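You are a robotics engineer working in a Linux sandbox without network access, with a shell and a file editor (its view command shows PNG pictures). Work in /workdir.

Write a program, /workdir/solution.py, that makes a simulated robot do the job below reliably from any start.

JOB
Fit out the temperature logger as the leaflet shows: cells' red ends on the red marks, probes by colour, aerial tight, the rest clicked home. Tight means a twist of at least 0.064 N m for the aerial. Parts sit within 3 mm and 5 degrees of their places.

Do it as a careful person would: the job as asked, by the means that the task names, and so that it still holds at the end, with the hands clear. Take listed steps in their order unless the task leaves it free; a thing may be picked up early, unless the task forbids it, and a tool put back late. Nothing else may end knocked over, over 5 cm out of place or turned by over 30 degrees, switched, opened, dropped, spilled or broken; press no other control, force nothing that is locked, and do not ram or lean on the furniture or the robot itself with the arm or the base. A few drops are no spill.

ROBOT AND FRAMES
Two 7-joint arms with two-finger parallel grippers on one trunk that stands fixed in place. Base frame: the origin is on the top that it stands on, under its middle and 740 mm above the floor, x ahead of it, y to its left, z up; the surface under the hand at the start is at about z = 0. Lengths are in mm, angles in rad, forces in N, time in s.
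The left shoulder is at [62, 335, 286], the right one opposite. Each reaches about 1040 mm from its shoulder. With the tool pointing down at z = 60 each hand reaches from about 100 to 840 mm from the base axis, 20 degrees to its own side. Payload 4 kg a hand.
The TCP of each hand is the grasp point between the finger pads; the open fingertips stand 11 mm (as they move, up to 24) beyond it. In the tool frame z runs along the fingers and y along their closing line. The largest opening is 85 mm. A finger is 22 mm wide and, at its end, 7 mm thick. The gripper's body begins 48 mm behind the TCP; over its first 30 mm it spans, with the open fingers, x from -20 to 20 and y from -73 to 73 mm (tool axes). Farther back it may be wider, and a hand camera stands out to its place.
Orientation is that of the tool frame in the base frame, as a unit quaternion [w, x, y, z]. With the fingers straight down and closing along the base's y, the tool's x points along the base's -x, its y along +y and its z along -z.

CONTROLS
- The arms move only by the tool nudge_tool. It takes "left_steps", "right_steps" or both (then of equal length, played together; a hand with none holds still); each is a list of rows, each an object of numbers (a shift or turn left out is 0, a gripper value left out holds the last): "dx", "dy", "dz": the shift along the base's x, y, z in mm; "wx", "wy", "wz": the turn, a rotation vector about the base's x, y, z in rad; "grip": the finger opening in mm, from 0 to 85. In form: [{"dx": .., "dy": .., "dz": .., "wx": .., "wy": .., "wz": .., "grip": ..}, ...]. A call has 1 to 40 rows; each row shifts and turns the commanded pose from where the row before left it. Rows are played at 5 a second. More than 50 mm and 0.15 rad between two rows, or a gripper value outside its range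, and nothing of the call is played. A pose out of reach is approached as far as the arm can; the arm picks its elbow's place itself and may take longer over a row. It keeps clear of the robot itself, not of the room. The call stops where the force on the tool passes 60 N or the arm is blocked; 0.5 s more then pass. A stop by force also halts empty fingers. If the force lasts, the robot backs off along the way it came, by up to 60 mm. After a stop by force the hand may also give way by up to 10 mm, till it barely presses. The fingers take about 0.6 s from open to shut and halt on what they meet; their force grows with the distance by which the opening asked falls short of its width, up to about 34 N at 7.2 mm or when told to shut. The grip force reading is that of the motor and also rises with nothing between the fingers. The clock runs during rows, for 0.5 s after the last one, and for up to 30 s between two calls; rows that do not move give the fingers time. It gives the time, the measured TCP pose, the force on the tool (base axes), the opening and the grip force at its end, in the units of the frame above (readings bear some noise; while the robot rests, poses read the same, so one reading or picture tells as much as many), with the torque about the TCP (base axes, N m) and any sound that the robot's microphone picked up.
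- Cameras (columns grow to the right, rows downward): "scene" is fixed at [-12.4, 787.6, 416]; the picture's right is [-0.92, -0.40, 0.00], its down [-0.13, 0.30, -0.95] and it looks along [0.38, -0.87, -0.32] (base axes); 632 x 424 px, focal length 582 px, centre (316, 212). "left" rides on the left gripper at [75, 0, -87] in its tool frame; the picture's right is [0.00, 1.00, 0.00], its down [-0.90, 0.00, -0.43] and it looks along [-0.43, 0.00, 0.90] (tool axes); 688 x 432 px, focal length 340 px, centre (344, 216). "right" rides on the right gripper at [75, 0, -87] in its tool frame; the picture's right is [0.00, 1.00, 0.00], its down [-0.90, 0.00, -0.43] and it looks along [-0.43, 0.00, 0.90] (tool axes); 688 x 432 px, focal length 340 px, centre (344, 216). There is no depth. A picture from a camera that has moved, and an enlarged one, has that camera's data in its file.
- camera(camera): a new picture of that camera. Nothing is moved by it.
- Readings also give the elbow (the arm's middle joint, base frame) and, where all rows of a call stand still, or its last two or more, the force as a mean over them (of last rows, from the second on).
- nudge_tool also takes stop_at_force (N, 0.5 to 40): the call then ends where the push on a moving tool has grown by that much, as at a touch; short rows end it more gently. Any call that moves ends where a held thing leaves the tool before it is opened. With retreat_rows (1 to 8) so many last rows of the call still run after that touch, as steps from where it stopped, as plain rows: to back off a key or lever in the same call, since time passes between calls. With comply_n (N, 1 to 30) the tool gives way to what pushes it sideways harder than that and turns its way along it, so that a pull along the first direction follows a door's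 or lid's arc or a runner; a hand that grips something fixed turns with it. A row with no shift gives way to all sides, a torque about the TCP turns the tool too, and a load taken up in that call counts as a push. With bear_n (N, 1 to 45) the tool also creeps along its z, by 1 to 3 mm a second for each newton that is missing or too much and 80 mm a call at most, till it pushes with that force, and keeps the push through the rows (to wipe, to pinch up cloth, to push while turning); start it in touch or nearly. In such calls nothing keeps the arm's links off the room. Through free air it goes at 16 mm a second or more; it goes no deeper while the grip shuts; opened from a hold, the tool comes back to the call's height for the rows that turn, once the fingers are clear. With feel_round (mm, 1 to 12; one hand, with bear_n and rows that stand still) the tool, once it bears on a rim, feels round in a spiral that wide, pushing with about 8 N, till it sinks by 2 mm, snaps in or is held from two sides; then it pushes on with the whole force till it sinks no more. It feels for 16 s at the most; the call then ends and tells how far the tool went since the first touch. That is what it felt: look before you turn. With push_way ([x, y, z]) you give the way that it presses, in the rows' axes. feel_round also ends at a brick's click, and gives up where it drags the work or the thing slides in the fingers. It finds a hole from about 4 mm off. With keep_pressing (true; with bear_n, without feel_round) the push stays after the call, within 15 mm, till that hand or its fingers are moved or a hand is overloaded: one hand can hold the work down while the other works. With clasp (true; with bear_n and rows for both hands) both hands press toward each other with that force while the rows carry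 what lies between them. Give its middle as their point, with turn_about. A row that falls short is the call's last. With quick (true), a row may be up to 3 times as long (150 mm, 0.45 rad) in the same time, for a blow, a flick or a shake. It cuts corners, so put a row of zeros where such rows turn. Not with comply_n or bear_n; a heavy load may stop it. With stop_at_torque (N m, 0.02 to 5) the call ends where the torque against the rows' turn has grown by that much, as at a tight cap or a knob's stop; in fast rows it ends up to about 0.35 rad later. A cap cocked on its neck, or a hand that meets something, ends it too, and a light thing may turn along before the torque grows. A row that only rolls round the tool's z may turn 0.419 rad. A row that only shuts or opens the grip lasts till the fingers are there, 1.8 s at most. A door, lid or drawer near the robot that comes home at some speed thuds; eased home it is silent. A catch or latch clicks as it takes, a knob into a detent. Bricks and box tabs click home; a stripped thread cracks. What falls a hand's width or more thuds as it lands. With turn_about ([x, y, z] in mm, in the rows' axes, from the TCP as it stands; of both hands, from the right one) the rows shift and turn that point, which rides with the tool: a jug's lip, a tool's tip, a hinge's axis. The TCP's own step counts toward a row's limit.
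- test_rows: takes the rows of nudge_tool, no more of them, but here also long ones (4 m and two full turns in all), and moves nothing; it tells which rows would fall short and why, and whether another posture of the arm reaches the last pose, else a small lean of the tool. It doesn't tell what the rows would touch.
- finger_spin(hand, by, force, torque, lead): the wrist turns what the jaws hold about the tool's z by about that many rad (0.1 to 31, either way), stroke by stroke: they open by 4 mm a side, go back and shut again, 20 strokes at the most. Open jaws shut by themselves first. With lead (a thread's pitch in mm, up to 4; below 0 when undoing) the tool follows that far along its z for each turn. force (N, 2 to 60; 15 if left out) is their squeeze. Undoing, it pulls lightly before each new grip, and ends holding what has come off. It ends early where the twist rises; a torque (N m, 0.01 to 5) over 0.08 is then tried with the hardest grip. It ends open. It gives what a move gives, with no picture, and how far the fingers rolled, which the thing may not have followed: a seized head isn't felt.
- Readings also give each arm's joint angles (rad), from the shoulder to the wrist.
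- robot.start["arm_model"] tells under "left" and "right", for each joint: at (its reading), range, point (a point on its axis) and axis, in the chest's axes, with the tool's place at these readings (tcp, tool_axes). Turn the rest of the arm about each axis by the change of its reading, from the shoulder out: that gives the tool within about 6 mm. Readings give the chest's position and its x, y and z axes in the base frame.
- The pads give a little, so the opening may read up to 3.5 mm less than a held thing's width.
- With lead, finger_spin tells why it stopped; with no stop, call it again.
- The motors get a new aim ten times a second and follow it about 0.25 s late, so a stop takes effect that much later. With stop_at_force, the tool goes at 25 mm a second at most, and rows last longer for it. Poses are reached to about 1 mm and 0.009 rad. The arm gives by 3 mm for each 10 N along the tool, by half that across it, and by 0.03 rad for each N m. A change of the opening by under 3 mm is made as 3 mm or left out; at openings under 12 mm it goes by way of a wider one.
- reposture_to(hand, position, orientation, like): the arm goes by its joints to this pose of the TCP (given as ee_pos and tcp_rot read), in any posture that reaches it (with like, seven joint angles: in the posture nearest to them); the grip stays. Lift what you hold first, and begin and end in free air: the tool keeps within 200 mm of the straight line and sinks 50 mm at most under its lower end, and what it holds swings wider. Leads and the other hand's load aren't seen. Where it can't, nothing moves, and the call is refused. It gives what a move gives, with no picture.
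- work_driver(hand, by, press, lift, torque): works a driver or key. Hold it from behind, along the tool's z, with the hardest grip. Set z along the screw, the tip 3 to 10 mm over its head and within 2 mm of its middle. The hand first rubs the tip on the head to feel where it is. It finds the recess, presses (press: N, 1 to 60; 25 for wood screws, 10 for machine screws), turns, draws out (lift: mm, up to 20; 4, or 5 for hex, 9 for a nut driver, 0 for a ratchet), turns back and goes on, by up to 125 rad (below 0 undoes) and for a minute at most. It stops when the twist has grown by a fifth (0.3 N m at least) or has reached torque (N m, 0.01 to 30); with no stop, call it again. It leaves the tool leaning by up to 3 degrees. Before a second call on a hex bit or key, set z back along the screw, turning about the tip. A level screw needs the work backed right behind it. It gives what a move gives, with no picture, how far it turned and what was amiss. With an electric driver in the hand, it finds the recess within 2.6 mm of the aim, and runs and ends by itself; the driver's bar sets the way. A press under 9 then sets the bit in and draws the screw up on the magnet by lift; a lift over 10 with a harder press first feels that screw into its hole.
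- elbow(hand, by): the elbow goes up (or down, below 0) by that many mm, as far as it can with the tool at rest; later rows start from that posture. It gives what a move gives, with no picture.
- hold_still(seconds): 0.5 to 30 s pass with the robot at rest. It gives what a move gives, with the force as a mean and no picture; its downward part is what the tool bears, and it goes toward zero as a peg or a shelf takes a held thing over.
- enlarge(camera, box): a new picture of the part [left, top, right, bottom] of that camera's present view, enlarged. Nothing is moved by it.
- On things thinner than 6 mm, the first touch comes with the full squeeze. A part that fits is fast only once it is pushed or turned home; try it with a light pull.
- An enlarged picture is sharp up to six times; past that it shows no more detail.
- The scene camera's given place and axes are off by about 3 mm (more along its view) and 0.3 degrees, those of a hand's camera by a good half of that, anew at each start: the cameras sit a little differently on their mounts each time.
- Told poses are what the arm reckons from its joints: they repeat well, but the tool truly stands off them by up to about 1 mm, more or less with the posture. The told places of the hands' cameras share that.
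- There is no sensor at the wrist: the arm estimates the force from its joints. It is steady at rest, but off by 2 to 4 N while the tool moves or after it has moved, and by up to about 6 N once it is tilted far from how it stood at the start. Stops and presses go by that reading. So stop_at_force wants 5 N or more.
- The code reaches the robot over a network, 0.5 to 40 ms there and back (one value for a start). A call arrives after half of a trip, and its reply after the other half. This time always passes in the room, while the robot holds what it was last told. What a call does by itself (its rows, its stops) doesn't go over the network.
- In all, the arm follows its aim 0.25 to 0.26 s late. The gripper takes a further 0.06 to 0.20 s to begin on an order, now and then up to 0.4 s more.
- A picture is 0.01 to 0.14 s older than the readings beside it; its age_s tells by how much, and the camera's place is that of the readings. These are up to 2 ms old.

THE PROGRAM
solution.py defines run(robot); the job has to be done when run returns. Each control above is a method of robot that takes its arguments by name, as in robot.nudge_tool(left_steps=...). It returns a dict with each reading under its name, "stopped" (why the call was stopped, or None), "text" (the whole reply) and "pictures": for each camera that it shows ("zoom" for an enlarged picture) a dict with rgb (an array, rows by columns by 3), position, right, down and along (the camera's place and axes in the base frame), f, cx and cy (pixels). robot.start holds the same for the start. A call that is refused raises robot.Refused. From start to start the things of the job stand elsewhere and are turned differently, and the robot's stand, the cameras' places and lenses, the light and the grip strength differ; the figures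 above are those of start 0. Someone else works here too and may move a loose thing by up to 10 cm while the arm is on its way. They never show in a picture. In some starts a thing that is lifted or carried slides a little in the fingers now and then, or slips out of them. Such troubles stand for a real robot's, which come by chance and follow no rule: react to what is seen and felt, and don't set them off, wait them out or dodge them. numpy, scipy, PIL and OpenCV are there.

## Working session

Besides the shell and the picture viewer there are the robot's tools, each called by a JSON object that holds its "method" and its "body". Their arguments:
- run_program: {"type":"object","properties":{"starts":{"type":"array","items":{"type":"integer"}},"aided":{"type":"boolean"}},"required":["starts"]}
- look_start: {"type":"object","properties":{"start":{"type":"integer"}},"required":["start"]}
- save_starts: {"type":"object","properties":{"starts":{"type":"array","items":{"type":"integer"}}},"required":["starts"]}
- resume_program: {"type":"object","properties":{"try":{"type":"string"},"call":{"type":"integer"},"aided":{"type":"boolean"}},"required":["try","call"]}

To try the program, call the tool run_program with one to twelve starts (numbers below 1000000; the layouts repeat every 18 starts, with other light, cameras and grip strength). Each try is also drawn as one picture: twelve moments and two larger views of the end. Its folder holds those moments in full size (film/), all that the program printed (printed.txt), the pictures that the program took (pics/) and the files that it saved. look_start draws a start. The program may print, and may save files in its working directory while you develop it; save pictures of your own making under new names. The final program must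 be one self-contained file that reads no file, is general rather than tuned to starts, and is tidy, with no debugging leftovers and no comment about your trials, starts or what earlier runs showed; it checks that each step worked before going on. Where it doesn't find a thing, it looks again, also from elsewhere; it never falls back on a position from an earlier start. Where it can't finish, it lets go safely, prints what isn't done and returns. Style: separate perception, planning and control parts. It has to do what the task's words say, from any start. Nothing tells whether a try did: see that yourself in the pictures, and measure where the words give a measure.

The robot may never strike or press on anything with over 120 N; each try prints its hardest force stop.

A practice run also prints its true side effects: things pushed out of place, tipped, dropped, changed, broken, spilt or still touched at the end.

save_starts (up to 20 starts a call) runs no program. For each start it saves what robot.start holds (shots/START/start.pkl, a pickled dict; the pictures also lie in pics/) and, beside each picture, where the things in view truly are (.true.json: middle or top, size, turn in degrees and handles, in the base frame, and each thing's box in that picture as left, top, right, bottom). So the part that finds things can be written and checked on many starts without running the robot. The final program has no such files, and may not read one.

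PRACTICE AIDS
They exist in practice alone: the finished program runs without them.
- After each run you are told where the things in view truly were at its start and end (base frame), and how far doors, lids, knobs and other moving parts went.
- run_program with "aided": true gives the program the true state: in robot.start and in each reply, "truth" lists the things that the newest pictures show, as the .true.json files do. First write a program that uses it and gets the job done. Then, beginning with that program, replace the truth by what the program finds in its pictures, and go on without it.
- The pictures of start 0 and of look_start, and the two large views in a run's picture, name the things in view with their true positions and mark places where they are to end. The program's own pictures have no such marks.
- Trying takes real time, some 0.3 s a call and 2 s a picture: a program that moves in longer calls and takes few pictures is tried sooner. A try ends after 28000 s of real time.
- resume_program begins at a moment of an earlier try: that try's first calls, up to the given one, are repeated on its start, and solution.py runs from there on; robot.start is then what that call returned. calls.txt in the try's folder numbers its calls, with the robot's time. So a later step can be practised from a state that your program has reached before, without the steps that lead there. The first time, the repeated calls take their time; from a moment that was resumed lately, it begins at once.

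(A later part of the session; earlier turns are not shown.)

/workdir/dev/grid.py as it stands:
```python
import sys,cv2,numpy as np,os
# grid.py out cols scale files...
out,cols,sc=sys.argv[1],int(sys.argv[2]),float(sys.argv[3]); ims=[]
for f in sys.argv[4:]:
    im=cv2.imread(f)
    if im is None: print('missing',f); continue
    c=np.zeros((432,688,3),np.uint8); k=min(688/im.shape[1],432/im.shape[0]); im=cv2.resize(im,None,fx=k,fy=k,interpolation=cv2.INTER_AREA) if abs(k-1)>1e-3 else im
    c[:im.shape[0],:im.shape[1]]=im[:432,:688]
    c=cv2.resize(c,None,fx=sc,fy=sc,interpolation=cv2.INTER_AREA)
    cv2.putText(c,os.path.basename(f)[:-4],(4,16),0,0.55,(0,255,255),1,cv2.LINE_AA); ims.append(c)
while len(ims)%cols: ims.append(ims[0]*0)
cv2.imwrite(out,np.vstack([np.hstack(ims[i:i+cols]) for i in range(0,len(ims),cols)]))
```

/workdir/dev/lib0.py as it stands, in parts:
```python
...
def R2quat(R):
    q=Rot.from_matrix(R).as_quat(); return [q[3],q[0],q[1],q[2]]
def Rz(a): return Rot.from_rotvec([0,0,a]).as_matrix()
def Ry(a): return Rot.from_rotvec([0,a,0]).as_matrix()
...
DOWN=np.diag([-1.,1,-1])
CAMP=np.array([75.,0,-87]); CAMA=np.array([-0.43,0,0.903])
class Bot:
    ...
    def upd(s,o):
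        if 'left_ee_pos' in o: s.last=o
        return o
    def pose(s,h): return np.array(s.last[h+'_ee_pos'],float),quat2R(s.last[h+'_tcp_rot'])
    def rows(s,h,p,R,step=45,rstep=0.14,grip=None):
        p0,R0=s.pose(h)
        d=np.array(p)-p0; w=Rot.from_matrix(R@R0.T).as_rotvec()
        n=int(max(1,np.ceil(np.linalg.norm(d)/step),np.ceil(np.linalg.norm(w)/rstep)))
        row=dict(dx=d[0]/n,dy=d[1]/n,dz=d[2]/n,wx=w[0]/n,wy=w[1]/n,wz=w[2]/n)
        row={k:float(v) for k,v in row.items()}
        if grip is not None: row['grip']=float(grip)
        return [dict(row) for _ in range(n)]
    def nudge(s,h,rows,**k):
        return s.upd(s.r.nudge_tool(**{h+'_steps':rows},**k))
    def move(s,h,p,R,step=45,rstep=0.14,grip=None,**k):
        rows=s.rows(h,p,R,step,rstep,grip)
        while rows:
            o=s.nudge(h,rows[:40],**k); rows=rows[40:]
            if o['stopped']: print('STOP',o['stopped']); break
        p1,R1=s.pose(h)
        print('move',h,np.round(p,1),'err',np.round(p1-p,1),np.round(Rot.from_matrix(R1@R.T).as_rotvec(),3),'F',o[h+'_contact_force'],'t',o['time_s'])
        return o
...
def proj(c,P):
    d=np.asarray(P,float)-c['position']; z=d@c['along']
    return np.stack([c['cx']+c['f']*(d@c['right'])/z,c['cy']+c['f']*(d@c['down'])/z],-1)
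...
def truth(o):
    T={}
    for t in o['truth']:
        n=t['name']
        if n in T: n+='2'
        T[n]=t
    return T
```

{"method": "run_program", "body": {"starts": [0], "aided": true}}

```text
start 0: the program ran to its end; ended at 75 s after 76 calls; force stops 0; side effects: none; picture: runs/005_start0/film.png
truly, at the start (base frame, mm): logger case middle [352.0, 6.0, 29.0], turned -100.0 degrees; lithium cell middle [343.0, 308.0, 23.0], turned -3.0 degrees; lithium cell middle [263.0, 113.0, 13.0], turned 163.0 degrees; battery cover middle [440.0, 303.0, 28.0], turned -118.0 degrees; display module middle [260.0, -161.0, 12.0], turned 24.0 degrees; memory stick middle [369.0, -217.0, 16.0], turned 150.0 degrees; aerial middle [351.0, -304.0, 53.0], turned -96.0 degrees; red probe middle [411.0, -240.0, 55.0], turned -96.0 degrees; yellow probe middle [404.0, -316.0, 55.0], turned -96.0 degrees; green probe middle [415.0, -203.0, 55.0], turned -96.0 degrees; purple probe middle [407.0, -278.0, 55.0], turned -96.0 degrees; logger leaflet middle [587.0, -47.0, 133.0], turned -94.0 degrees; probe board middle [352.0, -254.0, 13.0], turned -96.0 degrees; battery board middle [376.0, 272.0, 7.0], turned -93.0 degrees
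truly, at the end (base frame, mm): logger case middle [352.0, 6.0, 29.0], turned -100.0 degrees; lithium cell middle [343.0, 308.0, 23.0], turned -3.0 degrees; lithium cell middle [263.0, 113.0, 13.0], turned 163.0 degrees; battery cover middle [440.0, 303.0, 28.0], turned -118.0 degrees; display module middle [260.0, -161.0, 12.0], turned 24.0 degrees; memory stick middle [369.0, -217.0, 16.0], turned 150.0 degrees; aerial middle [351.0, -304.0, 53.0], turned -96.0 degrees; red probe middle [411.0, -240.0, 55.0], turned -96.0 degrees; yellow probe middle [404.0, -316.0, 55.0], turned -96.0 degrees; green probe middle [415.0, -203.0, 55.0], turned -96.0 degrees; purple probe middle [407.0, -278.0, 55.0], turned -96.0 degrees; battery board middle [376.0, 272.0, 7.0], turned -93.0 degrees; probe board middle [352.0, -254.0, 13.0], turned -96.0 degrees; logger leaflet middle [587.0, -47.0, 133.0], turned -94.0 degrees
1, -1.244, 1.072, 0.695, 1.67, 1.981] []
move right [ 380 -330  300] err [ 0.4 -0.8 -0.6] [ 0.004  0.002 -0.01 ] F [0.8, 2.1, -0.7] t 75.2
{'stopped': None, 'text': 'left hand would fall short: row 2, 5 (row 2: joint 6, 7 at its end (1 is at the shoulder); short by 1.0 mm and 0.122 rad; no clear posture reaches the last pose from here)', 'left hand would fall short': 'row 2, 5 (row 2: joint 6, 7 at its end (1 is at the shoulder); short by 1.0 mm and 0.122 rad; no clear posture reaches the last pose from here)', 'truth': [{'name': 'logger case', 'centre': [352.0, 6.0, 29.0], 'size': [214.0, 154.0, 57.0], 'yaw': -100.0, 'tilt': 0, 'foot_top_z': [0.0, 57.0]}, {'name': 'lithium cell', 'centre': [343.0, 308.0, 23.0], 'size': [50.0, 26.0, 26.0], 'yaw': -3.0, 'tilt': 0, 'foot_top_z': [10.0, 36.0]}, {'name': 'lithium cell', 'centre': [263.0, 113.0, 13.0], 'size': [50.0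, 26.0, 26.0], 'yaw': 163.0, 'tilt': 12, 'foot_top_z': [-2.0, 29.0]}, {'name': 'battery cover', 'centre': [440.0, 303.0, 28.0], 'size': [128.0, 42.0, 32.0], 'yaw': -118.0, 'tilt': 4, 'foot_top_z': [10.0, 45.0]}, {'name': 'display module', 'centre': [260.0, -161.0, 12.0], 'size': [54.0, 34.0, 24.0], 'yaw': 24.0, 'tilt': 29, 'foot_top_z': [-7.0, 30.0]}, {'name': 'memory stick', 'centre': [369.0, -217.0, 16.0], 'size': [19.0, 12.0, 45.0], 'yaw': 150.0, 'tilt': 90, 'foot_top_z': [10.0, 22.0]}, {'name': 'aerial', 'centre': [351.0, -304.0, 53.0], 'size': [18.0, 18.0, 85.0], 'yaw': -96.0, 'tilt': 0, 'foot_top_z': [10.0, 95.0]}, {'name': 'red probe', 'centre': [411.0, -240.0, 55.0], 'size': [16.0, 16.0, 86.0], 'yaw': -96.0, 'tilt': 0, 'foot_top_z': [12.0, 98.0]}, {'name': 'yellow probe', 'centre': [404.0, -316.0, 55.0], 'size': [16.0, 16.0, 86.0], 'yaw': -96.0, 'tilt': 0, 'foot_top_z': [12.0, 98.0]}, {'name': 'green probe', 'centre': [415.0, -203.0, 55.0], 'size': [16.0, 16.0, 86.0], 'yaw': -96.0, 'tilt': 0, 'foot_top_z': [12.0, 98.0]}, {'name': 'purple probe', 'centre': [407.0, -278.0, 55.0], 'size': [16.0, 16.0, 86.0], 'yaw': -96.0, 'tilt': 0, 'foot_top_z': [12.0, 98.0]}, {'name': 'battery board', 'centre': [376.0, 272.0, 7.0], 'size': [160.0, 170.0, 14.0], 'yaw': -93.0, 'tilt': 0, 'foot_top_z': [0.0, 14.0]}, {'name': 'probe board', 'centre': [352.0, -254.0, 13.0], 'size': [170.0, 170.0, 26.0], 'yaw': -96.0, 'tilt': 0, 'foot_top_z': [0.0, 26.0]}, {'name': 'logger leaflet', 'centre': [587.0, -47.0, 133.0], 'size': [420.0, 193.0, 265.0], 'yaw': -94.0, 'tilt': 0, 'foot_top_z': [0.0, 265.0]}], 'pictures': {}}
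```

```bash
cd /workdir; cut -c1-160 runs/005_start0/printed.txt | head -52 | paste - - | cut -c1-190; cat > dev/ba0.py <<'E'
import sys; sys.path.insert(0,'dev')
from lib0 import *
import glob
from scipy.optimize import least_squares
Z=[pickle.load(open(f,'rb')) for f in sorted(glob.glob('runs/005_start0/cal*.pkl'))]
yaw=np.radians(-100); C=np.array([352,6,0.])
def ortho(z,zz=30,res=0.2,ext=(110,80),C=C,yaw=yaw):
    xs=np.arange(-ext[0],ext[0]+1e-6,res); ys=np.arange(ext[1],-ext[1]-1e-6,-res)
    X,Y=np.meshgrid(xs,ys); P=np.stack([X,Y,X*0+zz],-1)@Rz(yaw).T+C
    uv=proj(z,P).astype(np.float32)-0.5
    return cv2.remap(z['rgb'],uv[...,0],uv[...,1],cv2.INTER_LINEAR)
if __name__=='__main__':
    o=[ortho(Z[i],res=0.4) for i in (0,2,4,9,12,16)]
    cv2.imwrite('view/a.png',np.vstack([np.hstack(o[:3]),np.hstack(o[3:])])[...,::-1])
E
python3 dev/ba0.py
```

```text
move right [ 380 -380  300] err [0.  0.  0.1] [ 0.002 -0.004  0.   ] F [0.8, 1.8, -1.0] t 1.0	move left [385.2   4.2 227.6] err [-0.7  0.5  0. ] [ 0.003 -0.003 -0.003] F [-0.2, 0.9, -1.3] t 
[0.414, 0.496, -0.569, 1.557, 0.284, 1.175, 2.601] []	move left [386.6  18.8 227.6] err [ 0.2  0.1 -0.7] [-0.004  0.001  0.003] F [-0.7, 0.3, -1.3] t 5.4
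[0.487, 0.442, -0.393, 1.599, 0.178, 1.136, 1.92] []	move left [377.1  30.1 227.6] err [-0.   0.3  0.7] [-0.002 -0.001  0.001] F [0.2, 0.7, -1.9] t 8.3
[0.592, 0.389, -0.227, 1.649, 0.094, 1.114, 1.199] []	move left [362.4  31.2 227.6] err [-0.5 -0.4 -0.3] [ 0.003  0.005 -0.001] F [-0.4, 0.6, -1.9] t 11.2
[0.752, 0.358, -0.033, 1.684, 0.012, 1.105, 0.456] []	move left [351.4  21.3 227.6] err [-0.2  0.2  0.2] [-0.002 -0.002  0.   ] F [0.1, 0.8, -1.6] t 14.2
[0.895, 0.347, 0.113, 1.7, -0.044, 1.094, -0.323] []	move left [350.7   6.6 227.6] err [-0.3 -0.3 -0.2] [0.004 0.003 0.003] F [-0.3, 0.4, -1.5] t 17.1
[1.026, 0.379, 0.267, 1.663, -0.108, 1.117, -1.094] []	move left [326.6  51.6 230.2] err [0.9 0.7 0.4] [-0.001  0.002  0.003] F [-0.4, 0.4, -1.6] t 20.4
[0.869, 0.141, 0.065, 1.993, 0.003, 0.813, -0.072] []	move left [389.1  66.2 160.2] err [ 0.3 -0.4 -0.2] [ 0.001 -0.002 -0.002] F [-0.8, 0.5, -1.3] t 24.0
[0.328, 0.438, -0.281, 1.862, -0.096, 0.815, 1.424] []	move left [425.3  13.2 310.2] err [-0.2 -0.  -0.4] [ 0.004 -0.    -0.004] F [-0.8, -1.2, -1.6] t 27.6
[0.374, 0.597, -0.525, 1.117, 0.147, 1.627, 2.3] []	move left [322.7  13.2 213.3] err [ 0.1 -0.3  0. ] [-0.006 -0.    -0.003] F [-0.2, 1.4, -1.6] t 30.2
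[0.717, 0.283, -0.485, 1.965, 0.609, 0.871, 1.581] []	move left [352.2  22.1 198.9] err [-0.   0.2 -0.1] [-0.002 -0.003  0.003] F [-1.0, 0.5, -1.2] t 32.8
[0.372, 0.318, -0.641, 1.976, 0.468, 0.726, 2.347] []	move left [448.6  13.2 179.9] err [ 0.3  0.1 -0.3] [-0.005  0.005 -0.005] F [-1.4, -0.2, -1.2] t 35.7
[0.309, 0.845, -0.555, 1.159, 0.169, 1.485, 2.36] []	move left [380 330 300] err [0.1 0.3 0.4] [ 0.008 -0.002  0.002] F [-0.7, 0.4, -1.9] t 39.7
move right [385.2   4.2 227.6] err [-0.6  0.4  0.1] [0.    0.    0.001] F [0.5, 1.0, -0.4] t 42.1	[0.185, 0.672, -1.061, 1.527, 0.599, 1.299, 1.326] []
move right [386.6  18.8 227.6] err [0.2 1.4 0.6] [ 0.006  0.001 -0.001] F [-0.2, 0.3, -0.6] t 45.1	[0.166, 0.792, -1.244, 1.485, 0.75, 1.398, 1.993] []
move right [377.1  30.1 227.6] err [ 0.1 -0.6 -0.1] [ 0.001 -0.002  0.006] F [1.6, 1.0, 0.2] t 48.0	[0.173, 0.897, -1.41, 1.482, 0.887, 1.503, 2.669] []
move right [362.4  31.2 227.6] err [-0.2  0.1 -0.8] [ 0.005 -0.003 -0.068] F [1.2, 0.7, -0.2] t 51.1	[0.284, 1.346, -2.056, 1.522, 1.349, 2.049, 3.058] []
move right [351.4  21.3 227.6] err [ 9.7  9.4 -0.7] [ 0.008 -0.002 -0.868] F [1.5, 0.8, -0.5] t 53.0	[0.284, 1.346, -2.056, 1.525, 1.347, 2.049, 3.054] []
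move right [350.7   6.6 227.6] err [ 9.4 23.8 -0.8] [ 0.008  0.004 -1.658] F [1.7, 0.7, -0.1] t 54.9	[0.284, 1.346, -2.056, 1.529, 1.346, 2.049, 3.06] []
move right [326.6  51.6 230.2] err [ 32.8 -21.6  -3.2] [ 0.175  0.101 -0.547] F [1.7, 0.5, 0.2] t 56.9	[0.284, 1.346, -2.056, 1.531, 1.344, 2.049, 3.065] []
move right [389.1  66.2 160.2] err [ 0.1  0.4 -0.4] [-0.006 -0.007 -0.006] F [0.3, 0.5, -0.6] t 59.6	[0.394, 1.22, -1.515, 1.225, 1.147, 1.819, 2.704] []
move right [425.3  13.2 310.2] err [-0.7  0.1  0.5] [0.006 0.002 0.001] F [0.1, 2.1, -1.3] t 63.2	[0.187, 0.929, -1.426, 1.033, 0.75, 1.836, 1.859] []
move right [322.7  13.2 213.3] err [ 0.8 -0.8 -0.1] [-0.004 -0.002  0.001] F [-0.1, 1.5, 1.4] t 66.0	[0.33, 0.607, -1.23, 1.876, 1.005, 1.236, 1.201] []
move right [352.2   4.4 198.9] err [ 0.1 -0.5 -0.4] [ 0.001 -0.001  0.003] F [0.2, 1.8, 0.6] t 68.7	[0.056, 0.737, -1.412, 1.902, 1.051, 1.15, 1.799] []
move right [448.6  13.2 179.9] err [-0.3  0.4  0.8] [0.002 0.008 0.002] F [-1.1, 1.1, -1.5] t 71.6	[0.173, 1.11, -1.244, 1.072, 0.695, 1.67, 1.981] []
move right [ 380 -330  300] err [ 0.4 -0.8 -0.6] [ 0.004  0.002 -0.01 ] F [0.8, 2.1, -0.7] t 75.2	{'stopped': None, 'text': 'left hand would fall short: row 2, 5 (row 2: joint 6, 7 at its en
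```

View /workdir/view/a.png

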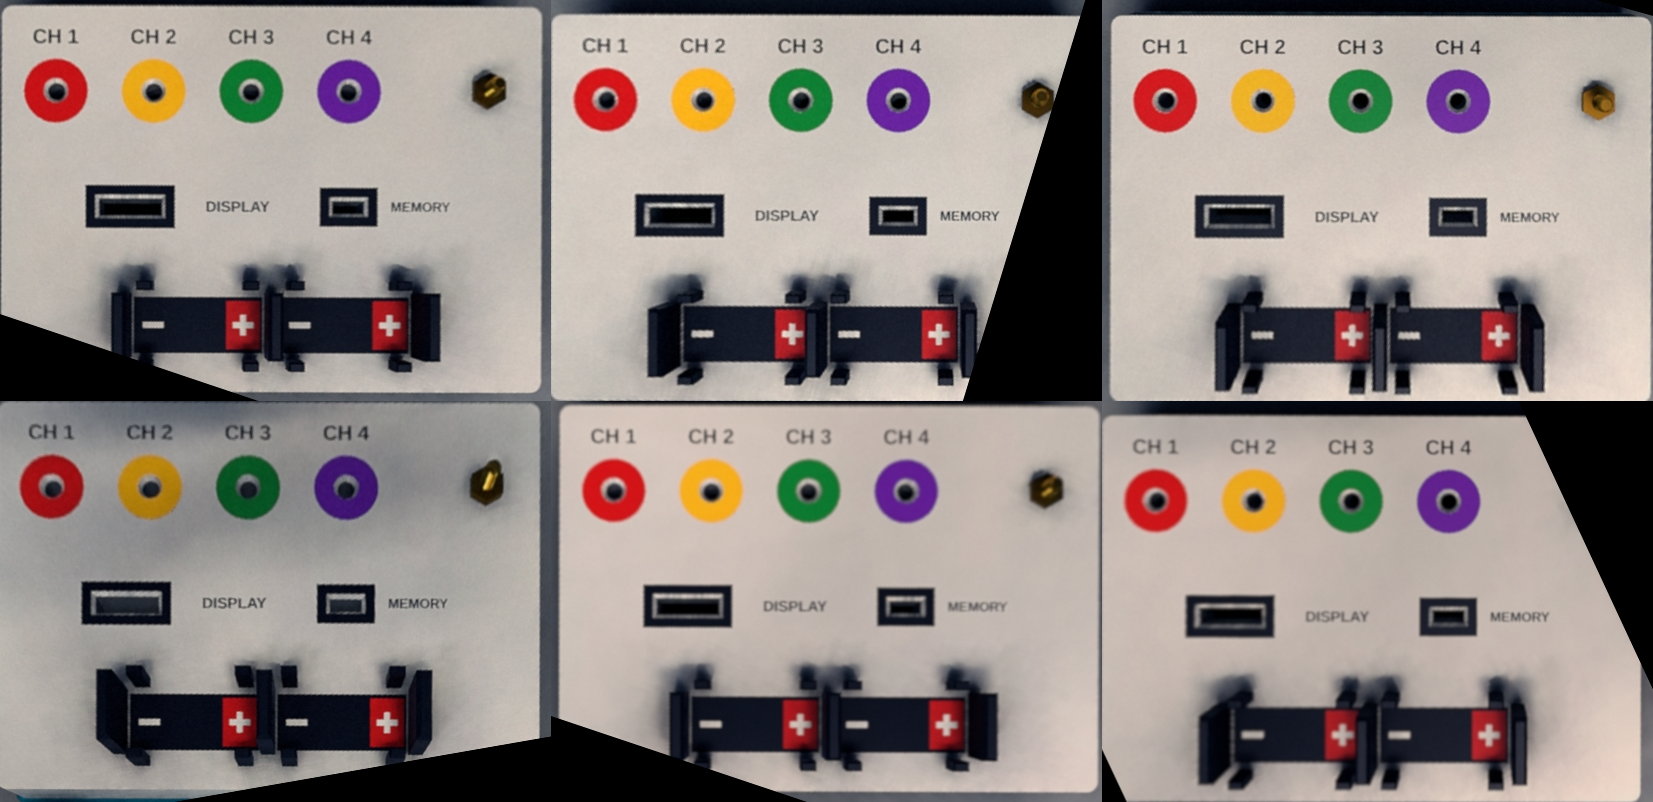

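```bash
cd /workdir; cat > dev/ba1.py <<'E'
import sys; sys.path.insert(0,'dev')
from ba0 import *
nom={'r':(-86,44),'y':(-48,44),'g':(-10,44),'p':(28,44),'d':(-57,-2),'m':(28,-2),'x1':(-13,-48),'x2':(44,-48)}
res=0.2
def feats(z):
    o=ortho(z,zz=33).astype(np.float32); out={}
    valid=o.sum(2)>0
    def topx(x,y): return (x+110)/res,(80-y)/res
    for k,(x,y) in nom.items():
        u,v=topx(x,y); rx,ry={'d':(24,14),'m':(15,14),'x1':(9,10),'x2':(9,10)}.get(k,(18,17))
        sl=np.s_[int(v-ry/res):int(v+ry/res),int(u-rx/res):int(u+rx/res)]
        w=o[sl]
        if not valid[sl].all(): continue
        if k in 'rygp':
            ch=(w.max(2)-w.min(2))/(w.max(2)+10); m=ch>0.42
        elif k in 'dm': m=w.mean(2)<0.5*(np.percentile(w.mean(2),90)+np.percentile(w.mean(2),15))
        else: m=w[...,1]>110
        cs,_=cv2.findContours(m.astype(np.uint8),cv2.RETR_EXTERNAL,cv2.CHAIN_APPROX_NONE)
        if not cs: continue
        c=max(cs,key=cv2.contourArea); M=cv2.moments(c); a=M['m00']*res*res
        if a<10: continue
        X=(M['m10']/M['m00']+sl[1].start)*res-110; Y=80-(M['m01']/M['m00']+sl[0].start)*res
        out[k]=(X,Y,a,cv2.boundingRect(c)[2]*res,cv2.boundingRect(c)[3]*res)
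    return out
F=[feats(z) for z in Z]
med={k:np.median([f[k][2:] for f in F if k in f],0) for k in nom}; print(med)
obs=[]
keys=list(nom)
for i,(z,f) in enumerate(zip(Z,F)):
    for k,v in f.items():
        if abs(v[2]/med[k][0]-1)<(0.06 if k[0]!='x' else 0.15): obs.append((i,keys.index(k),proj(z,C+Rz(yaw)@[v[0],v[1],33])))
def camc(z,d):
    Rc=np.stack([z['right'],z['down'],z['along']],1); R2=Rc@Rot.from_rotvec(d[3:]).as_matrix()
    c=dict(z); c['position']=z['position']+Rc@d[:3]; c['right'],c['down'],c['along']=R2.T; return c
def fun(x):
    r=[]
    cams=[camc(z,x[0:6] if z['hand']=='left' else x[6:12]) for z in Z]
    for i,k,uv in obs:
        P=C+Rz(yaw)@[x[13+2*k],x[14+2*k],x[12]]
        r.append((proj(cams[i],P)-uv)*np.linalg.norm(P-Z[i]['position'])/Z[i]['f'])
    return np.concatenate(r)
x0=np.r_[np.zeros(12),33,np.array(list(nom.values())).ravel()]
s=least_squares(fun,x0,x_scale='jac'); x=s.x
np.set_printoptions(precision=2,suppress=True,linewidth=150)
print('left',x[:3],np.degrees(x[3:6]),'right',x[6:9],np.degrees(x[9:12]),'z',x[12]); print(x[13:].reshape(-1,2))
r=s.fun.reshape(-1,2)
for i in range(len(Z)):
    m=[j for j,o in enumerate(obs) if o[0]==i]; print(i,len(m),r[m].mean(0),r[m].std(0))
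pickle.dump(x,open('dev/cal0.pkl','wb'))
E
python3 dev/ba1.py
```

```text
{'r': array([481.58,  25.  ,  25.  ]), 'y': array([492.62,  25.4 ,  25.2 ]), 'g': array([448.46,  24.2 ,  24.1 ]), 'p': array([465.4,  24.6,  24.6]), 'd': array([579.56,  35.2 ,  17.  ]), 'm': array([332.7,  22.8,  15.2]), 'x1': array([32.7,  8.2,  8.4]), 'x2': array([34.34,  8.4 ,  8.4 ])}
left [  2.64   5.28 -21.26] [ 0.09  0.09 -2.98] right [  1.44   6.48 -17.56] [ 0.6   0.48 -2.77] z 36.40262445914197
[[-91.12  38.6 ]
 [-50.56  40.5 ]
 [-10.07  43.12]
 [ 30.77  45.25]
 [-58.9   -7.93]
 [ 32.76  -3.31]
 [ -9.21 -54.75]
 [ 51.9  -51.49]]
0 3 [0.04 0.71] [0.57 0.39]
1 3 [-1.12  0.17] [0.1  0.74]
2 4 [ 1.96 -1.96] [5.14 3.98]
3 2 [-0.75  0.3 ] [0.94 0.52]
4 1 [0.13 0.62] [0. 0.]
5 2 [-1.13 -1.1 ] [0.08 0.08]
6 0 [nan nan] [nan nan]
7 1 [ 9.68 -6.92] [0. 0.]
8 2 [0.57 0.36] [0.27 0.21]
9 8 [-0.95  0.56] [0.45 0.6 ]
10 8 [-0.67  0.32] [1.11 0.56]
11 2 [-0.15  2.56] [0.62 0.34]
12 6 [ 0.57 -0.45] [0.14 0.43]
13 5 [ 0.45 -0.19] [0.33 0.26]
14 4 [-0.54  0.39] [0.44 0.06]
15 4 [-0.75  0.42] [0.26 0.2 ]
16 4 [-0.55  0.2 ] [0.26 0.21]
17 4 [-0.68  0.3 ] [0.27 0.2 ]
18 4 [-0.64  0.24] [0.29 0.21]
19 1 [-1.38  0.23] [0. 0.]
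20 2 [ 0.32 -0.78] [0.6  0.17]
21 8 [ 0.73 -0.23] [0.49 0.3 ]
22 6 [0.17 0.03] [0.34 0.22]
23 3 [0.34 0.24] [0.11 0.34]/workdir/dev/ba1.py:48: RuntimeWarning: Mean of empty slice.
  m=[j for j,o in enumerate(obs) if o[0]==i]; print(i,len(m),r[m].mean(0),r[m].std(0))
numpy/_core/_methods.py:136: RuntimeWarning: invalid value encountered in divide
  ret = um.true_divide(
numpy/_core/_methods.py:222: RuntimeWarning: Degrees of freedom <= 0 for slice
  ret = _var(a, axis=axis, dtype=dtype, out=out, ddof=ddof,
numpy/_core/_methods.py:180: RuntimeWarning: invalid value encountered in divide
  arrmean = um.true_divide(arrmean, div, out=arrmean,
numpy/_core/_methods.py:211: RuntimeWarning: invalid value encountered in divide
  ret = um.true_divide(
```

```bash
cd /workdir; python3 - <<'E'
import re
s=open('dev/ba1.py').read()
s=s.replace("valid=o.sum(2)>0","valid=ortho(dict(z,rgb=np.full_like(z['rgb'],255)),zz=33)[...,0]>250")
s=s.replace("nom={'r':(-86,44),'y':(-48,44),'g':(-10,44),'p':(28,44),'d':(-57,-2),'m':(28,-2),'x1':(-13,-48),'x2':(44,-48)}","nom={'r':(-86,41),'y':(-47,41),'g':(-9,41),'p':(30,41),'d':(-57,-4),'m':(30,-4),'x1':(-11,-50),'x2':(46,-50)}")
s=s.replace("m=ch>0.42","m=ch>0.5*(np.percentile(ch,85)+np.percentile(ch,15))")
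s=s.replace("    return np.concatenate(r)","    return np.concatenate(r+[x[[2,8]]*0.02,x[[5,11]]*10])")
s=s.replace("s.fun.reshape","s.fun[:-4].reshape").replace("x_scale='jac'","x_scale='jac',loss='soft_l1',f_scale=0.5")
open('dev/ba1.py','w').write(s)
E
python3 dev/ba1.py 2>/dev/null
```

```text
{'r': array([475.28,  24.8 ,  24.8 ]), 'y': array([486.22,  25.2 ,  25.  ]), 'g': array([454.58,  24.2 ,  24.2 ]), 'p': array([468.38,  24.6 ,  24.6 ]), 'd': array([572.47,  35.1 ,  16.8 ]), 'm': array([332.75,  22.8 ,  15.2 ]), 'x1': array([32.32,  8.2 ,  8.5 ]), 'x2': array([33.66,  8.4 ,  8.6 ])}
left [-1.59 -0.55  1.  ] [ 0.   -0.02 -0.15] right [ 0.13 -0.54  0.2 ] [ 0.2  -0.04 -0.13] z 36.25836804697798
[[-84.31  40.91]
 [-46.25  40.89]
 [ -8.17  40.86]
 [ 29.88  40.83]
 [-55.29  -4.17]
 [ 29.83  -4.24]
 [-11.46 -50.3 ]
 [ 45.72 -50.38]]
0 8 [-0.21  0.05] [0.03 0.03]
1 7 [-0.21 -0.2 ] [0.03 0.02]
2 8 [-0.06 -0.1 ] [0.03 0.04]
3 8 [ 0.31 -0.06] [0.07 0.05]
4 8 [0.13 0.14] [0.06 0.05]
5 8 [0.37 0.03] [0.04 0.06]
6 8 [ 0.03 -0.05] [0.04 0.03]
7 6 [0.11 0.07] [0.01 0.04]
8 8 [-0.03  0.07] [0.03 0.03]
9 8 [-0.19 -0.09] [0.02 0.07]
10 8 [-0.12  0.08] [0.02 0.06]
11 8 [-0.03  0.06] [0.02 0.04]
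12 8 [ 0.31 -0.06] [0.02 0.02]
13 7 [ 0.19 -0.23] [0.06 0.04]
14 8 [-0.22  0.1 ] [0.05 0.06]
15 8 [-0.25  0.14] [0.02 0.03]
16 8 [-0.11 -0.04] [0.02 0.04]
17 8 [-0.27  0.14] [0.02 0.04]
18 8 [-0.28  0.12] [0.05 0.04]
19 6 [ 0.1  -0.13] [0.01 0.04]
20 8 [ 0.12 -0.11] [0.06 0.04]
21 8 [ 0.5  -0.05] [0.08 0.09]
22 6 [0.1  0.12] [0.02 0.03]
23 8 [-0.03 -0.02] [0.03 0.05]
```

```bash
cd /workdir; cat > dev/meas.py <<'E'
import sys; sys.path.insert(0,'dev')
from lib0 import *
X=pickle.load(open('dev/cal0.pkl','rb'))
def camc(z,hand):
    d=X[0:6] if hand=='left' else X[6:12]
    Rc=np.stack([z['right'],z['down'],z['along']],1); R2=Rc@Rot.from_rotvec(d[3:]).as_matrix()
    c=dict(z); c['position']=z['position']+Rc@d[:3]; c['right'],c['down'],c['along']=R2.T; return c
def load(f,hand): return camc(pickle.load(open(f,'rb')),hand)
def plane(c,O,ex,ey,xr,yr,res,grid=5,gain=1.0,gamma=1.0):
    xs=np.arange(xr[0],xr[1]+1e-6,res); ys=np.arange(yr[1],yr[0]-1e-6,-res)
    Xg,Yg=np.meshgrid(xs,ys); P=np.array(O)+Xg[...,None]*np.array(ex)+Yg[...,None]*np.array(ey)
    uv=proj(c,P).astype(np.float32)-0.5
    o=cv2.remap(c['rgb'],uv[...,0],uv[...,1],cv2.INTER_LINEAR)
    o=(np.clip((o/255.)**gamma*gain,0,1)*255).astype(np.uint8)
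    g=o.copy()
    for x in np.arange(np.ceil(xr[0]/grid)*grid,xr[1],grid):
        u=int(round((x-xr[0])/res)); cv2.line(g,(u,0),(u,len(ys)),(0,255,255),1)
    for y in np.arange(np.ceil(yr[0]/grid)*grid,yr[1],grid):
        v=int(round((yr[1]-y)/res)); cv2.line(g,(0,v),(len(xs),v),(0,255,255),1)
    o=cv2.addWeighted(o,.72,g,.28,0)
    for x in np.arange(np.ceil(xr[0]/grid/2)*grid*2,xr[1],grid*2): cv2.putText(o,'%d'%x,(int((x-xr[0])/res)+1,10),0,0.38,(255,0,255),1,cv2.LINE_AA)
    for y in np.arange(np.ceil(yr[0]/grid/2)*grid*2,yr[1],grid*2): cv2.putText(o,'%d'%y,(0,int((yr[1]-y)/res)-1),0,0.38,(255,0,255),1,cv2.LINE_AA)
    return o
def stack(ims,out,vert=True):
    if vert:
        w=max(i.shape[1] for i in ims); m=np.vstack([np.pad(i,((0,4),(0,w-i.shape[1]),(0,0))) for i in ims])
    else:
        w=max(i.shape[0] for i in ims); m=np.hstack([np.pad(i,((0,w-i.shape[0]),(0,4),(0,0))) for i in ims])
    if out: cv2.imwrite(out,m[...,::-1])
    return m
E
cat > dev/m1.py <<'E'
import sys; sys.path.insert(0,'dev')
from meas import *
R=Rz(np.radians(-100.07)); C=np.array([352,6,0.])+R@[-0.2,0.8,0]
ex,ey,ez=R.T
p='runs/003_start0/'
a=plane(load(p+'bay_top.pkl','left'),C+36.2*ez,ex,ey,(-75,65),(-80,-25),0.1,gamma=0.55)
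b=plane(load(p+'bay_obl.pkl','left'),C+36.2*ez,ex,ey,(-75,65),(-80,-25),0.1,gamma=0.55)
c=stack([plane(load(p+'disp_slot.pkl','left'),C+36.2*ez,ex,ey,(-78,-32),(-18,8),0.1),plane(load(p+'mem_slot.pkl','left'),C+36.2*ez,ex,ey,(15,45),(-18,8),0.1),plane(load(p+'ring.pkl','left'),C+36.2*ez,ex,ey,(-23,7),(25,55),0.1),plane(load(p+'stud.pkl','left'),C+36.2*ez,ex,ey,(70,100),(28,65),0.1)],None,False)
stack([a,b,c],'view/a.png')
E
python3 dev/m1.py
```

```text
(no output)
```

View /workdir/view/a.png

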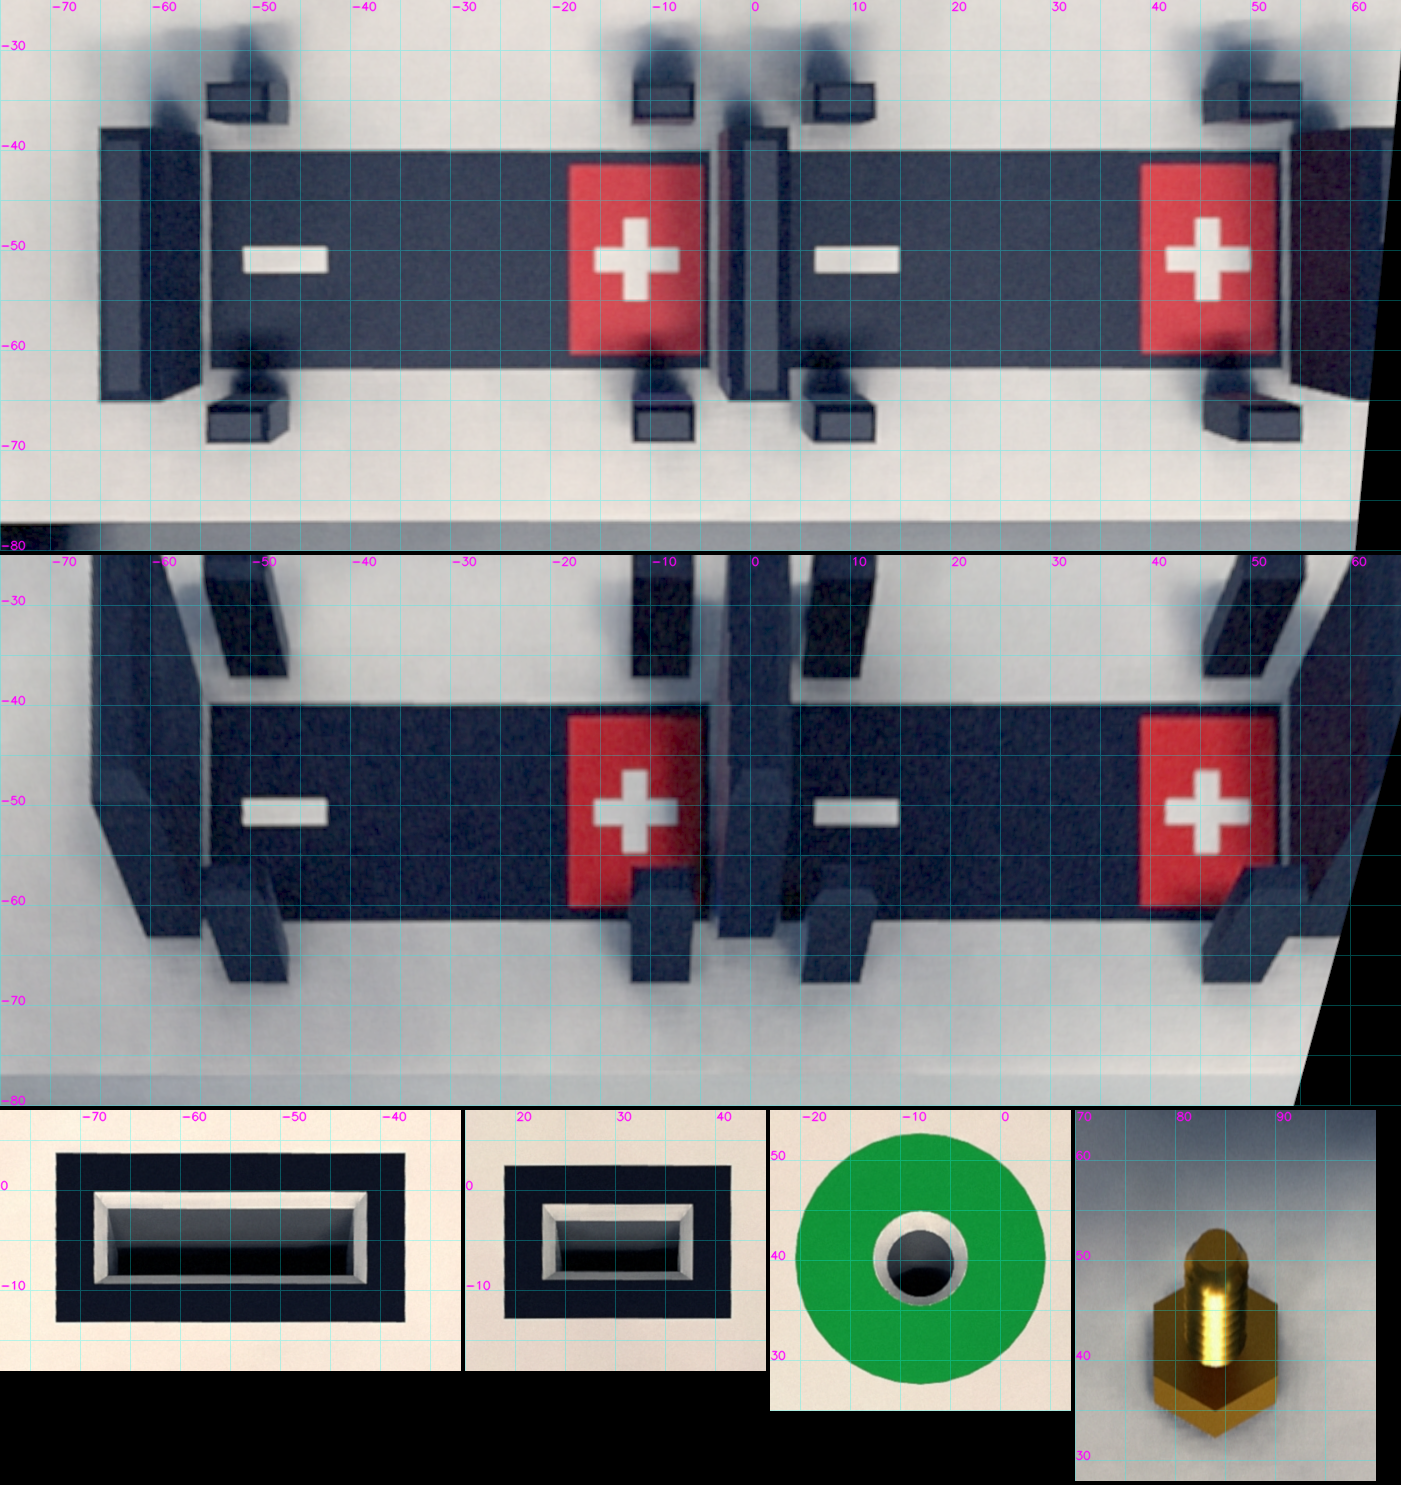

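```bash
cd /workdir; cat > dev/e4.py <<'E'
def run(robot):
    import time
    b=Bot(robot); T=truth(robot.start)
    # small-step behaviour
    tgt=np.array([300,150,260.])
    b.move('left',tgt,DOWN)
    for i in range(4): b.move('left',tgt,DOWN)
    for i in range(3):
        o=b.nudge('left',[dict(dx=0)]); print('zero',o['left_ee_pos'])
    for i in range(6):
        o=b.nudge('left',[dict(dx=0.3)]); print('+.3',o['left_ee_pos'],o['left_tcp_rot'])
    for i in range(4):
        o=b.nudge('left',[dict(dx=-0.3)]); print('-.3',o['left_ee_pos'],o['left_tcp_rot'])
    for i in range(4):
        o=b.nudge('left',[dict(dy=0.5)]); print('y+.5',o['left_ee_pos'],o['left_tcp_rot'])
    b.move('left',tgt,DOWN)
    # right camera looks horizontally along +y
    R=Rz(-np.pi/2)@Ry(0.4445+np.pi/2)@DOWN
    cam=np.array([330,-230,330.]); p=cam-R@CAMP
    print(robot.test_rows(right_steps=b.rows('right',p,R,1000,1.5))['text'])
    o=b.upd(robot.reposture_to(hand='right',position=list(map(float,p)),orientation=list(map(float,R2quat(R))))); print(o['text'])
    def snap(n,box=[194,110,494,298]):
        z=robot.enlarge(camera='right',box=box)['pictures']['zoom']; z['lp']=b.last['left_ee_pos']; z['lq']=b.last['left_tcp_rot']; z['gap']=b.last['left_finger_gap']
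        pickle.dump(z,open(n+'.pkl','wb')); cv2.imwrite(n+'.png',z['rgb'][...,::-1])
    b.move('left',[330,150,240],DOWN); b.move('left',[330,150,240],DOWN)
    snap('g_side',[104,0,584,301])
    R=Rz(np.pi/2)@DOWN
    b.move('left',[330,150,290],R); b.move('left',[330,150,290],R)
    for g in (85,60,42,26,16,0):
        o=b.nudge('left',[dict(grip=g)]); print(g,o['left_finger_gap'],o['left_gripper_force'],o['time_s'])
        snap('g_%d'%g,[214,135,474,298])
        z=robot.camera(camera='left')['pictures']['left']; cv2.imwrite('own_%d.png'%g,z['rgb'][...,::-1])
    # touch the table
    b.move('right',p+[0,-150,0],b.pose('right')[1])
    b.move('left',[250,480,200],R)
    for g in (0,26,54,85):
        b.move('left',[250,480,40],R,grip=g); b.nudge('left',[dict(grip=g)])
        o=b.nudge('left',[dict(dz=-2)]*20,stop_at_force=6); print(g,o['stopped'],o['left_ee_pos'],o['left_contact_force'],o['left_finger_gap'],o['time_s'])
        o=b.nudge('left',[dict(dz=0)]*3); print(g,o['stopped'],o['left_ee_pos'],o['left_contact_force'],o['time_s'])
        if g==26:
            for i in range(5):
                o=b.nudge('left',[dict(dz=-1.5),{},{}]); print(' push',o['stopped'],o['left_ee_pos'],o['left_contact_force'],o['time_s'])
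            o=b.nudge('left',[{}]*3,bear_n=20); print(o['text'])
            o=b.nudge('left',[{}]*3); print(' after',o['stopped'],o['left_ee_pos'],o['left_contact_force'],o['time_s'])
    b.move('left',[250,480,200],R)
E
cat dev/lib0.py dev/e4.py > solution.py
```

```text
(no output)
```

{"method": "run_program", "body": {"starts": [0], "aided": true}}

```text
start 0: the program crashed; ended at 19 s after 25 calls; force stops 0; side effects: none; picture: runs/006_start0/film.png
truly, at the start (base frame, mm): logger case middle [352.0, 6.0, 29.0], turned -100.0 degrees; lithium cell middle [343.0, 308.0, 23.0], turned -3.0 degrees; lithium cell middle [263.0, 113.0, 13.0], turned 163.0 degrees; battery cover middle [440.0, 303.0, 28.0], turned -118.0 degrees; display module middle [260.0, -161.0, 12.0], turned 24.0 degrees; memory stick middle [369.0, -217.0, 16.0], turned 150.0 degrees; aerial middle [351.0, -304.0, 53.0], turned -96.0 degrees; red probe middle [411.0, -240.0, 55.0], turned -96.0 degrees; yellow probe middle [404.0, -316.0, 55.0], turned -96.0 degrees; green probe middle [415.0, -203.0, 55.0], turned -96.0 degrees; purple probe middle [407.0, -278.0, 55.0], turned -96.0 degrees; logger leaflet middle [587.0, -47.0, 133.0], turned -94.0 degrees; probe board middle [352.0, -254.0, 13.0], turned -96.0 degrees; battery board middle [376.0, 272.0, 7.0], turned -93.0 degrees
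truly, at the end (base frame, mm): logger case middle [352.0, 6.0, 29.0], turned -100.0 degrees; lithium cell middle [343.0, 308.0, 23.0], turned -3.0 degrees; lithium cell middle [263.0, 113.0, 13.0], turned 163.0 degrees; battery cover middle [440.0, 303.0, 28.0], turned -118.0 degrees; display module middle [260.0, -161.0, 12.0], turned 24.0 degrees; memory stick middle [369.0, -217.0, 16.0], turned 150.0 degrees; aerial middle [351.0, -304.0, 53.0], turned -96.0 degrees; red probe middle [411.0, -240.0, 55.0], turned -96.0 degrees; yellow probe middle [404.0, -316.0, 55.0], turned -96.0 degrees; green probe middle [415.0, -203.0, 55.0], turned -96.0 degrees; purple probe middle [407.0, -278.0, 55.0], turned -96.0 degrees; probe board middle [352.0, -254.0, 13.0], turned -96.0 degrees; battery board middle [376.0, 272.0, 7.0], turned -93.0 degrees; logger leaflet middle [587.0, -47.0, 133.0], turned -94.0 degrees
move left [300. 150. 260.] err [0.2 0.  0. ] [ 0.002 -0.002  0.002] F [-0.7, 0.7, -1.8] t 2.1
move left [300. 150. 260.] err [0.1 0.  0. ] [0.002 0.    0.002] F [-0.6, 0.7, -1.8] t 2.9
move left [300. 150. 260.] err [0.1 0.  0. ] [ 0.002 -0.002  0.002] F [-0.7, 0.7, -1.8] t 3.6
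move left [300. 150. 260.] err [-0.7 -0.1  0.1] [-0.002  0.008 -0.006] F [0.0, -0.1, -1.6] t 5.1
move left [300. 150. 260.] err [0.  0.4 0.2] [-0.006 -0.006  0.002] F [-1.2, -0.1, -0.9] t 5.8
zero [300.1, 150.2, 260.2]
zero [300.1, 150.3, 260.1]
zero [300.1, 150.3, 260.2]
+.3 [300.1, 150.3, 260.1] [0.003, -0.001, 1.0, -0.004]
+.3 [300.1, 150.2, 260.2] [0.003, -0.001, 1.0, -0.004]
+.3 [301.0, 150.6, 260.1] [0.003, -0.001, 1.0, -0.004]
+.3 [300.9, 150.6, 260.1] [0.003, -0.001, 1.0, -0.004]
+.3 [300.9, 150.6, 260.1] [0.003, -0.001, 1.0, -0.004]
+.3 [301.9, 149.5, 259.8] [0.003, 0.0, 1.0, -0.004]
-.3 [302.3, 149.8, 259.7] [0.003, -0.001, 1.0, -0.004]
-.3 [301.3, 149.6, 259.9] [0.003, 0.0, 1.0, -0.004]
-.3 [301.0, 150.6, 260.0] [0.003, -0.001, 1.0, -0.004]
-.3 [301.0, 150.5, 260.0] [0.003, -0.001, 1.0, -0.004]
y+.5 [301.0, 150.5, 260.0] [0.003, -0.001, 1.0, -0.004]
y+.5 [300.5, 151.4, 260.0] [0.003, -0.001, 1.0, -0.004]
y+.5 [300.5, 151.3, 260.0] [0.003, -0.001, 1.0, -0.004]
y+.5 [300.4, 151.3, 260.0] [0.003, -0.001, 1.0, -0.004]
move left [300. 150. 260.] err [ 0.5  1.  -0.1] [ 0.002 -0.002  0.   ] F [0.1, -0.4, -1.3] t 19.0
every row is in reach
Traceback (most recent call last):
  File "solution.py", line 88, in run
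    o=b.upd(robot.reposture_to(hand='right',position=list(map(float,p)),orientation=list(map(float,R2quat(R))))); print(o['text'])
            ~~~~~~~~~~~~~~~~~~^^^^^^^^^^^^^^^^^^^^^^^^^^^^^^^^^^^^^^^^^^^^^^^^^^^^^^^^^^^^^^^^^^^^^^^^^^^^^^^^^
Refused: it found no way there; nothing moved
```

```bash
cd /workdir; d=$(ls -d runs/* | tail -1); echo $d; grep -v '^right_\|^chest\|^left_elbow' $d/printed.txt | cut -c1-200; cd $d; python3 ../../dev/grid.py ../../view/a.png 3 0.8 g_side.png g_85.png g_42.png g_16.png own_42.png own_16.png
```

```text
runs/006_start0
move left [300. 150. 260.] err [0.2 0.  0. ] [ 0.002 -0.002  0.002] F [-0.7, 0.7, -1.8] t 2.1
move left [300. 150. 260.] err [0.1 0.  0. ] [0.002 0.    0.002] F [-0.6, 0.7, -1.8] t 2.9
move left [300. 150. 260.] err [0.1 0.  0. ] [ 0.002 -0.002  0.002] F [-0.7, 0.7, -1.8] t 3.6
move left [300. 150. 260.] err [-0.7 -0.1  0.1] [-0.002  0.008 -0.006] F [0.0, -0.1, -1.6] t 5.1
move left [300. 150. 260.] err [0.  0.4 0.2] [-0.006 -0.006  0.002] F [-1.2, -0.1, -0.9] t 5.8
zero [300.1, 150.2, 260.2]
zero [300.1, 150.3, 260.1]
zero [300.1, 150.3, 260.2]
+.3 [300.1, 150.3, 260.1] [0.003, -0.001, 1.0, -0.004]
+.3 [300.1, 150.2, 260.2] [0.003, -0.001, 1.0, -0.004]
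+.3 [301.0, 150.6, 260.1] [0.003, -0.001, 1.0, -0.004]
+.3 [300.9, 150.6, 260.1] [0.003, -0.001, 1.0, -0.004]
+.3 [300.9, 150.6, 260.1] [0.003, -0.001, 1.0, -0.004]
+.3 [301.9, 149.5, 259.8] [0.003, 0.0, 1.0, -0.004]
-.3 [302.3, 149.8, 259.7] [0.003, -0.001, 1.0, -0.004]
-.3 [301.3, 149.6, 259.9] [0.003, 0.0, 1.0, -0.004]
-.3 [301.0, 150.6, 260.0] [0.003, -0.001, 1.0, -0.004]
-.3 [301.0, 150.5, 260.0] [0.003, -0.001, 1.0, -0.004]
y+.5 [301.0, 150.5, 260.0] [0.003, -0.001, 1.0, -0.004]
y+.5 [300.5, 151.4, 260.0] [0.003, -0.001, 1.0, -0.004]
y+.5 [300.5, 151.3, 260.0] [0.003, -0.001, 1.0, -0.004]
y+.5 [300.4, 151.3, 260.0] [0.003, -0.001, 1.0, -0.004]
move left [300. 150. 260.] err [ 0.5  1.  -0.1] [ 0.002 -0.002  0.   ] F [0.1, -0.4, -1.3] t 19.0
every row is in reach
Traceback (most recent call last):
  File "solution.py", line 88, in run
    o=b.upd(robot.reposture_to(hand='right',position=list(map(float,p)),orientation=list(map(float,R2quat(R))))); print(o['text'])
            ~~~~~~~~~~~~~~~~~~^^^^^^^^^^^^^^^^^^^^^^^^^^^^^^^^^^^^^^^^^^^^^^^^^^^^^^^^^^^^^^^^^^^^^^^^^^^^^^^^^
Refused: it found no way there; nothing moved
missing g_side.png
missing g_85.png
missing g_42.png
missing g_16.png
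missing own_42.png
missing own_16.png[ WARN:0@0.008] global loadsave.cpp:275 findDecoder imread_('g_side.png'): can't open/read file: check file path/integrity
[ WARN:0@0.008] global loadsave.cpp:275 findDecoder imread_('g_85.png'): can't open/read file: check file path/integrity
[ WARN:0@0.008] global loadsave.cpp:275 findDecoder imread_('g_42.png'): can't open/read file: check file path/integrity
[ WARN:0@0.008] global loadsave.cpp:275 findDecoder imread_('g_16.png'): can't open/read file: check file path/integrity
[ WARN:0@0.008] global loadsave.cpp:275 findDecoder imread_('own_42.png'): can't open/read file: check file path/integrity
[ WARN:0@0.008] global loadsave.cpp:275 findDecoder imread_('own_16.png'): can't open/read file: check file path/integrity
Traceback (most recent call last):
  File "/workdir/runs/006_start0/../../dev/grid.py", line 12, in <module>
    cv2.imwrite(out,np.vstack([np.hstack(ims[i:i+cols]) for i in range(0,len(ims),cols)]))
                    ~~~~~~~~~^^^^^^^^^^^^^^^^^^^^^^^^^^^^^^^^^^^^^^^^^^^^^^^^^^^^^^^^^^^^
ValueError: need at least one array to concatenate
```

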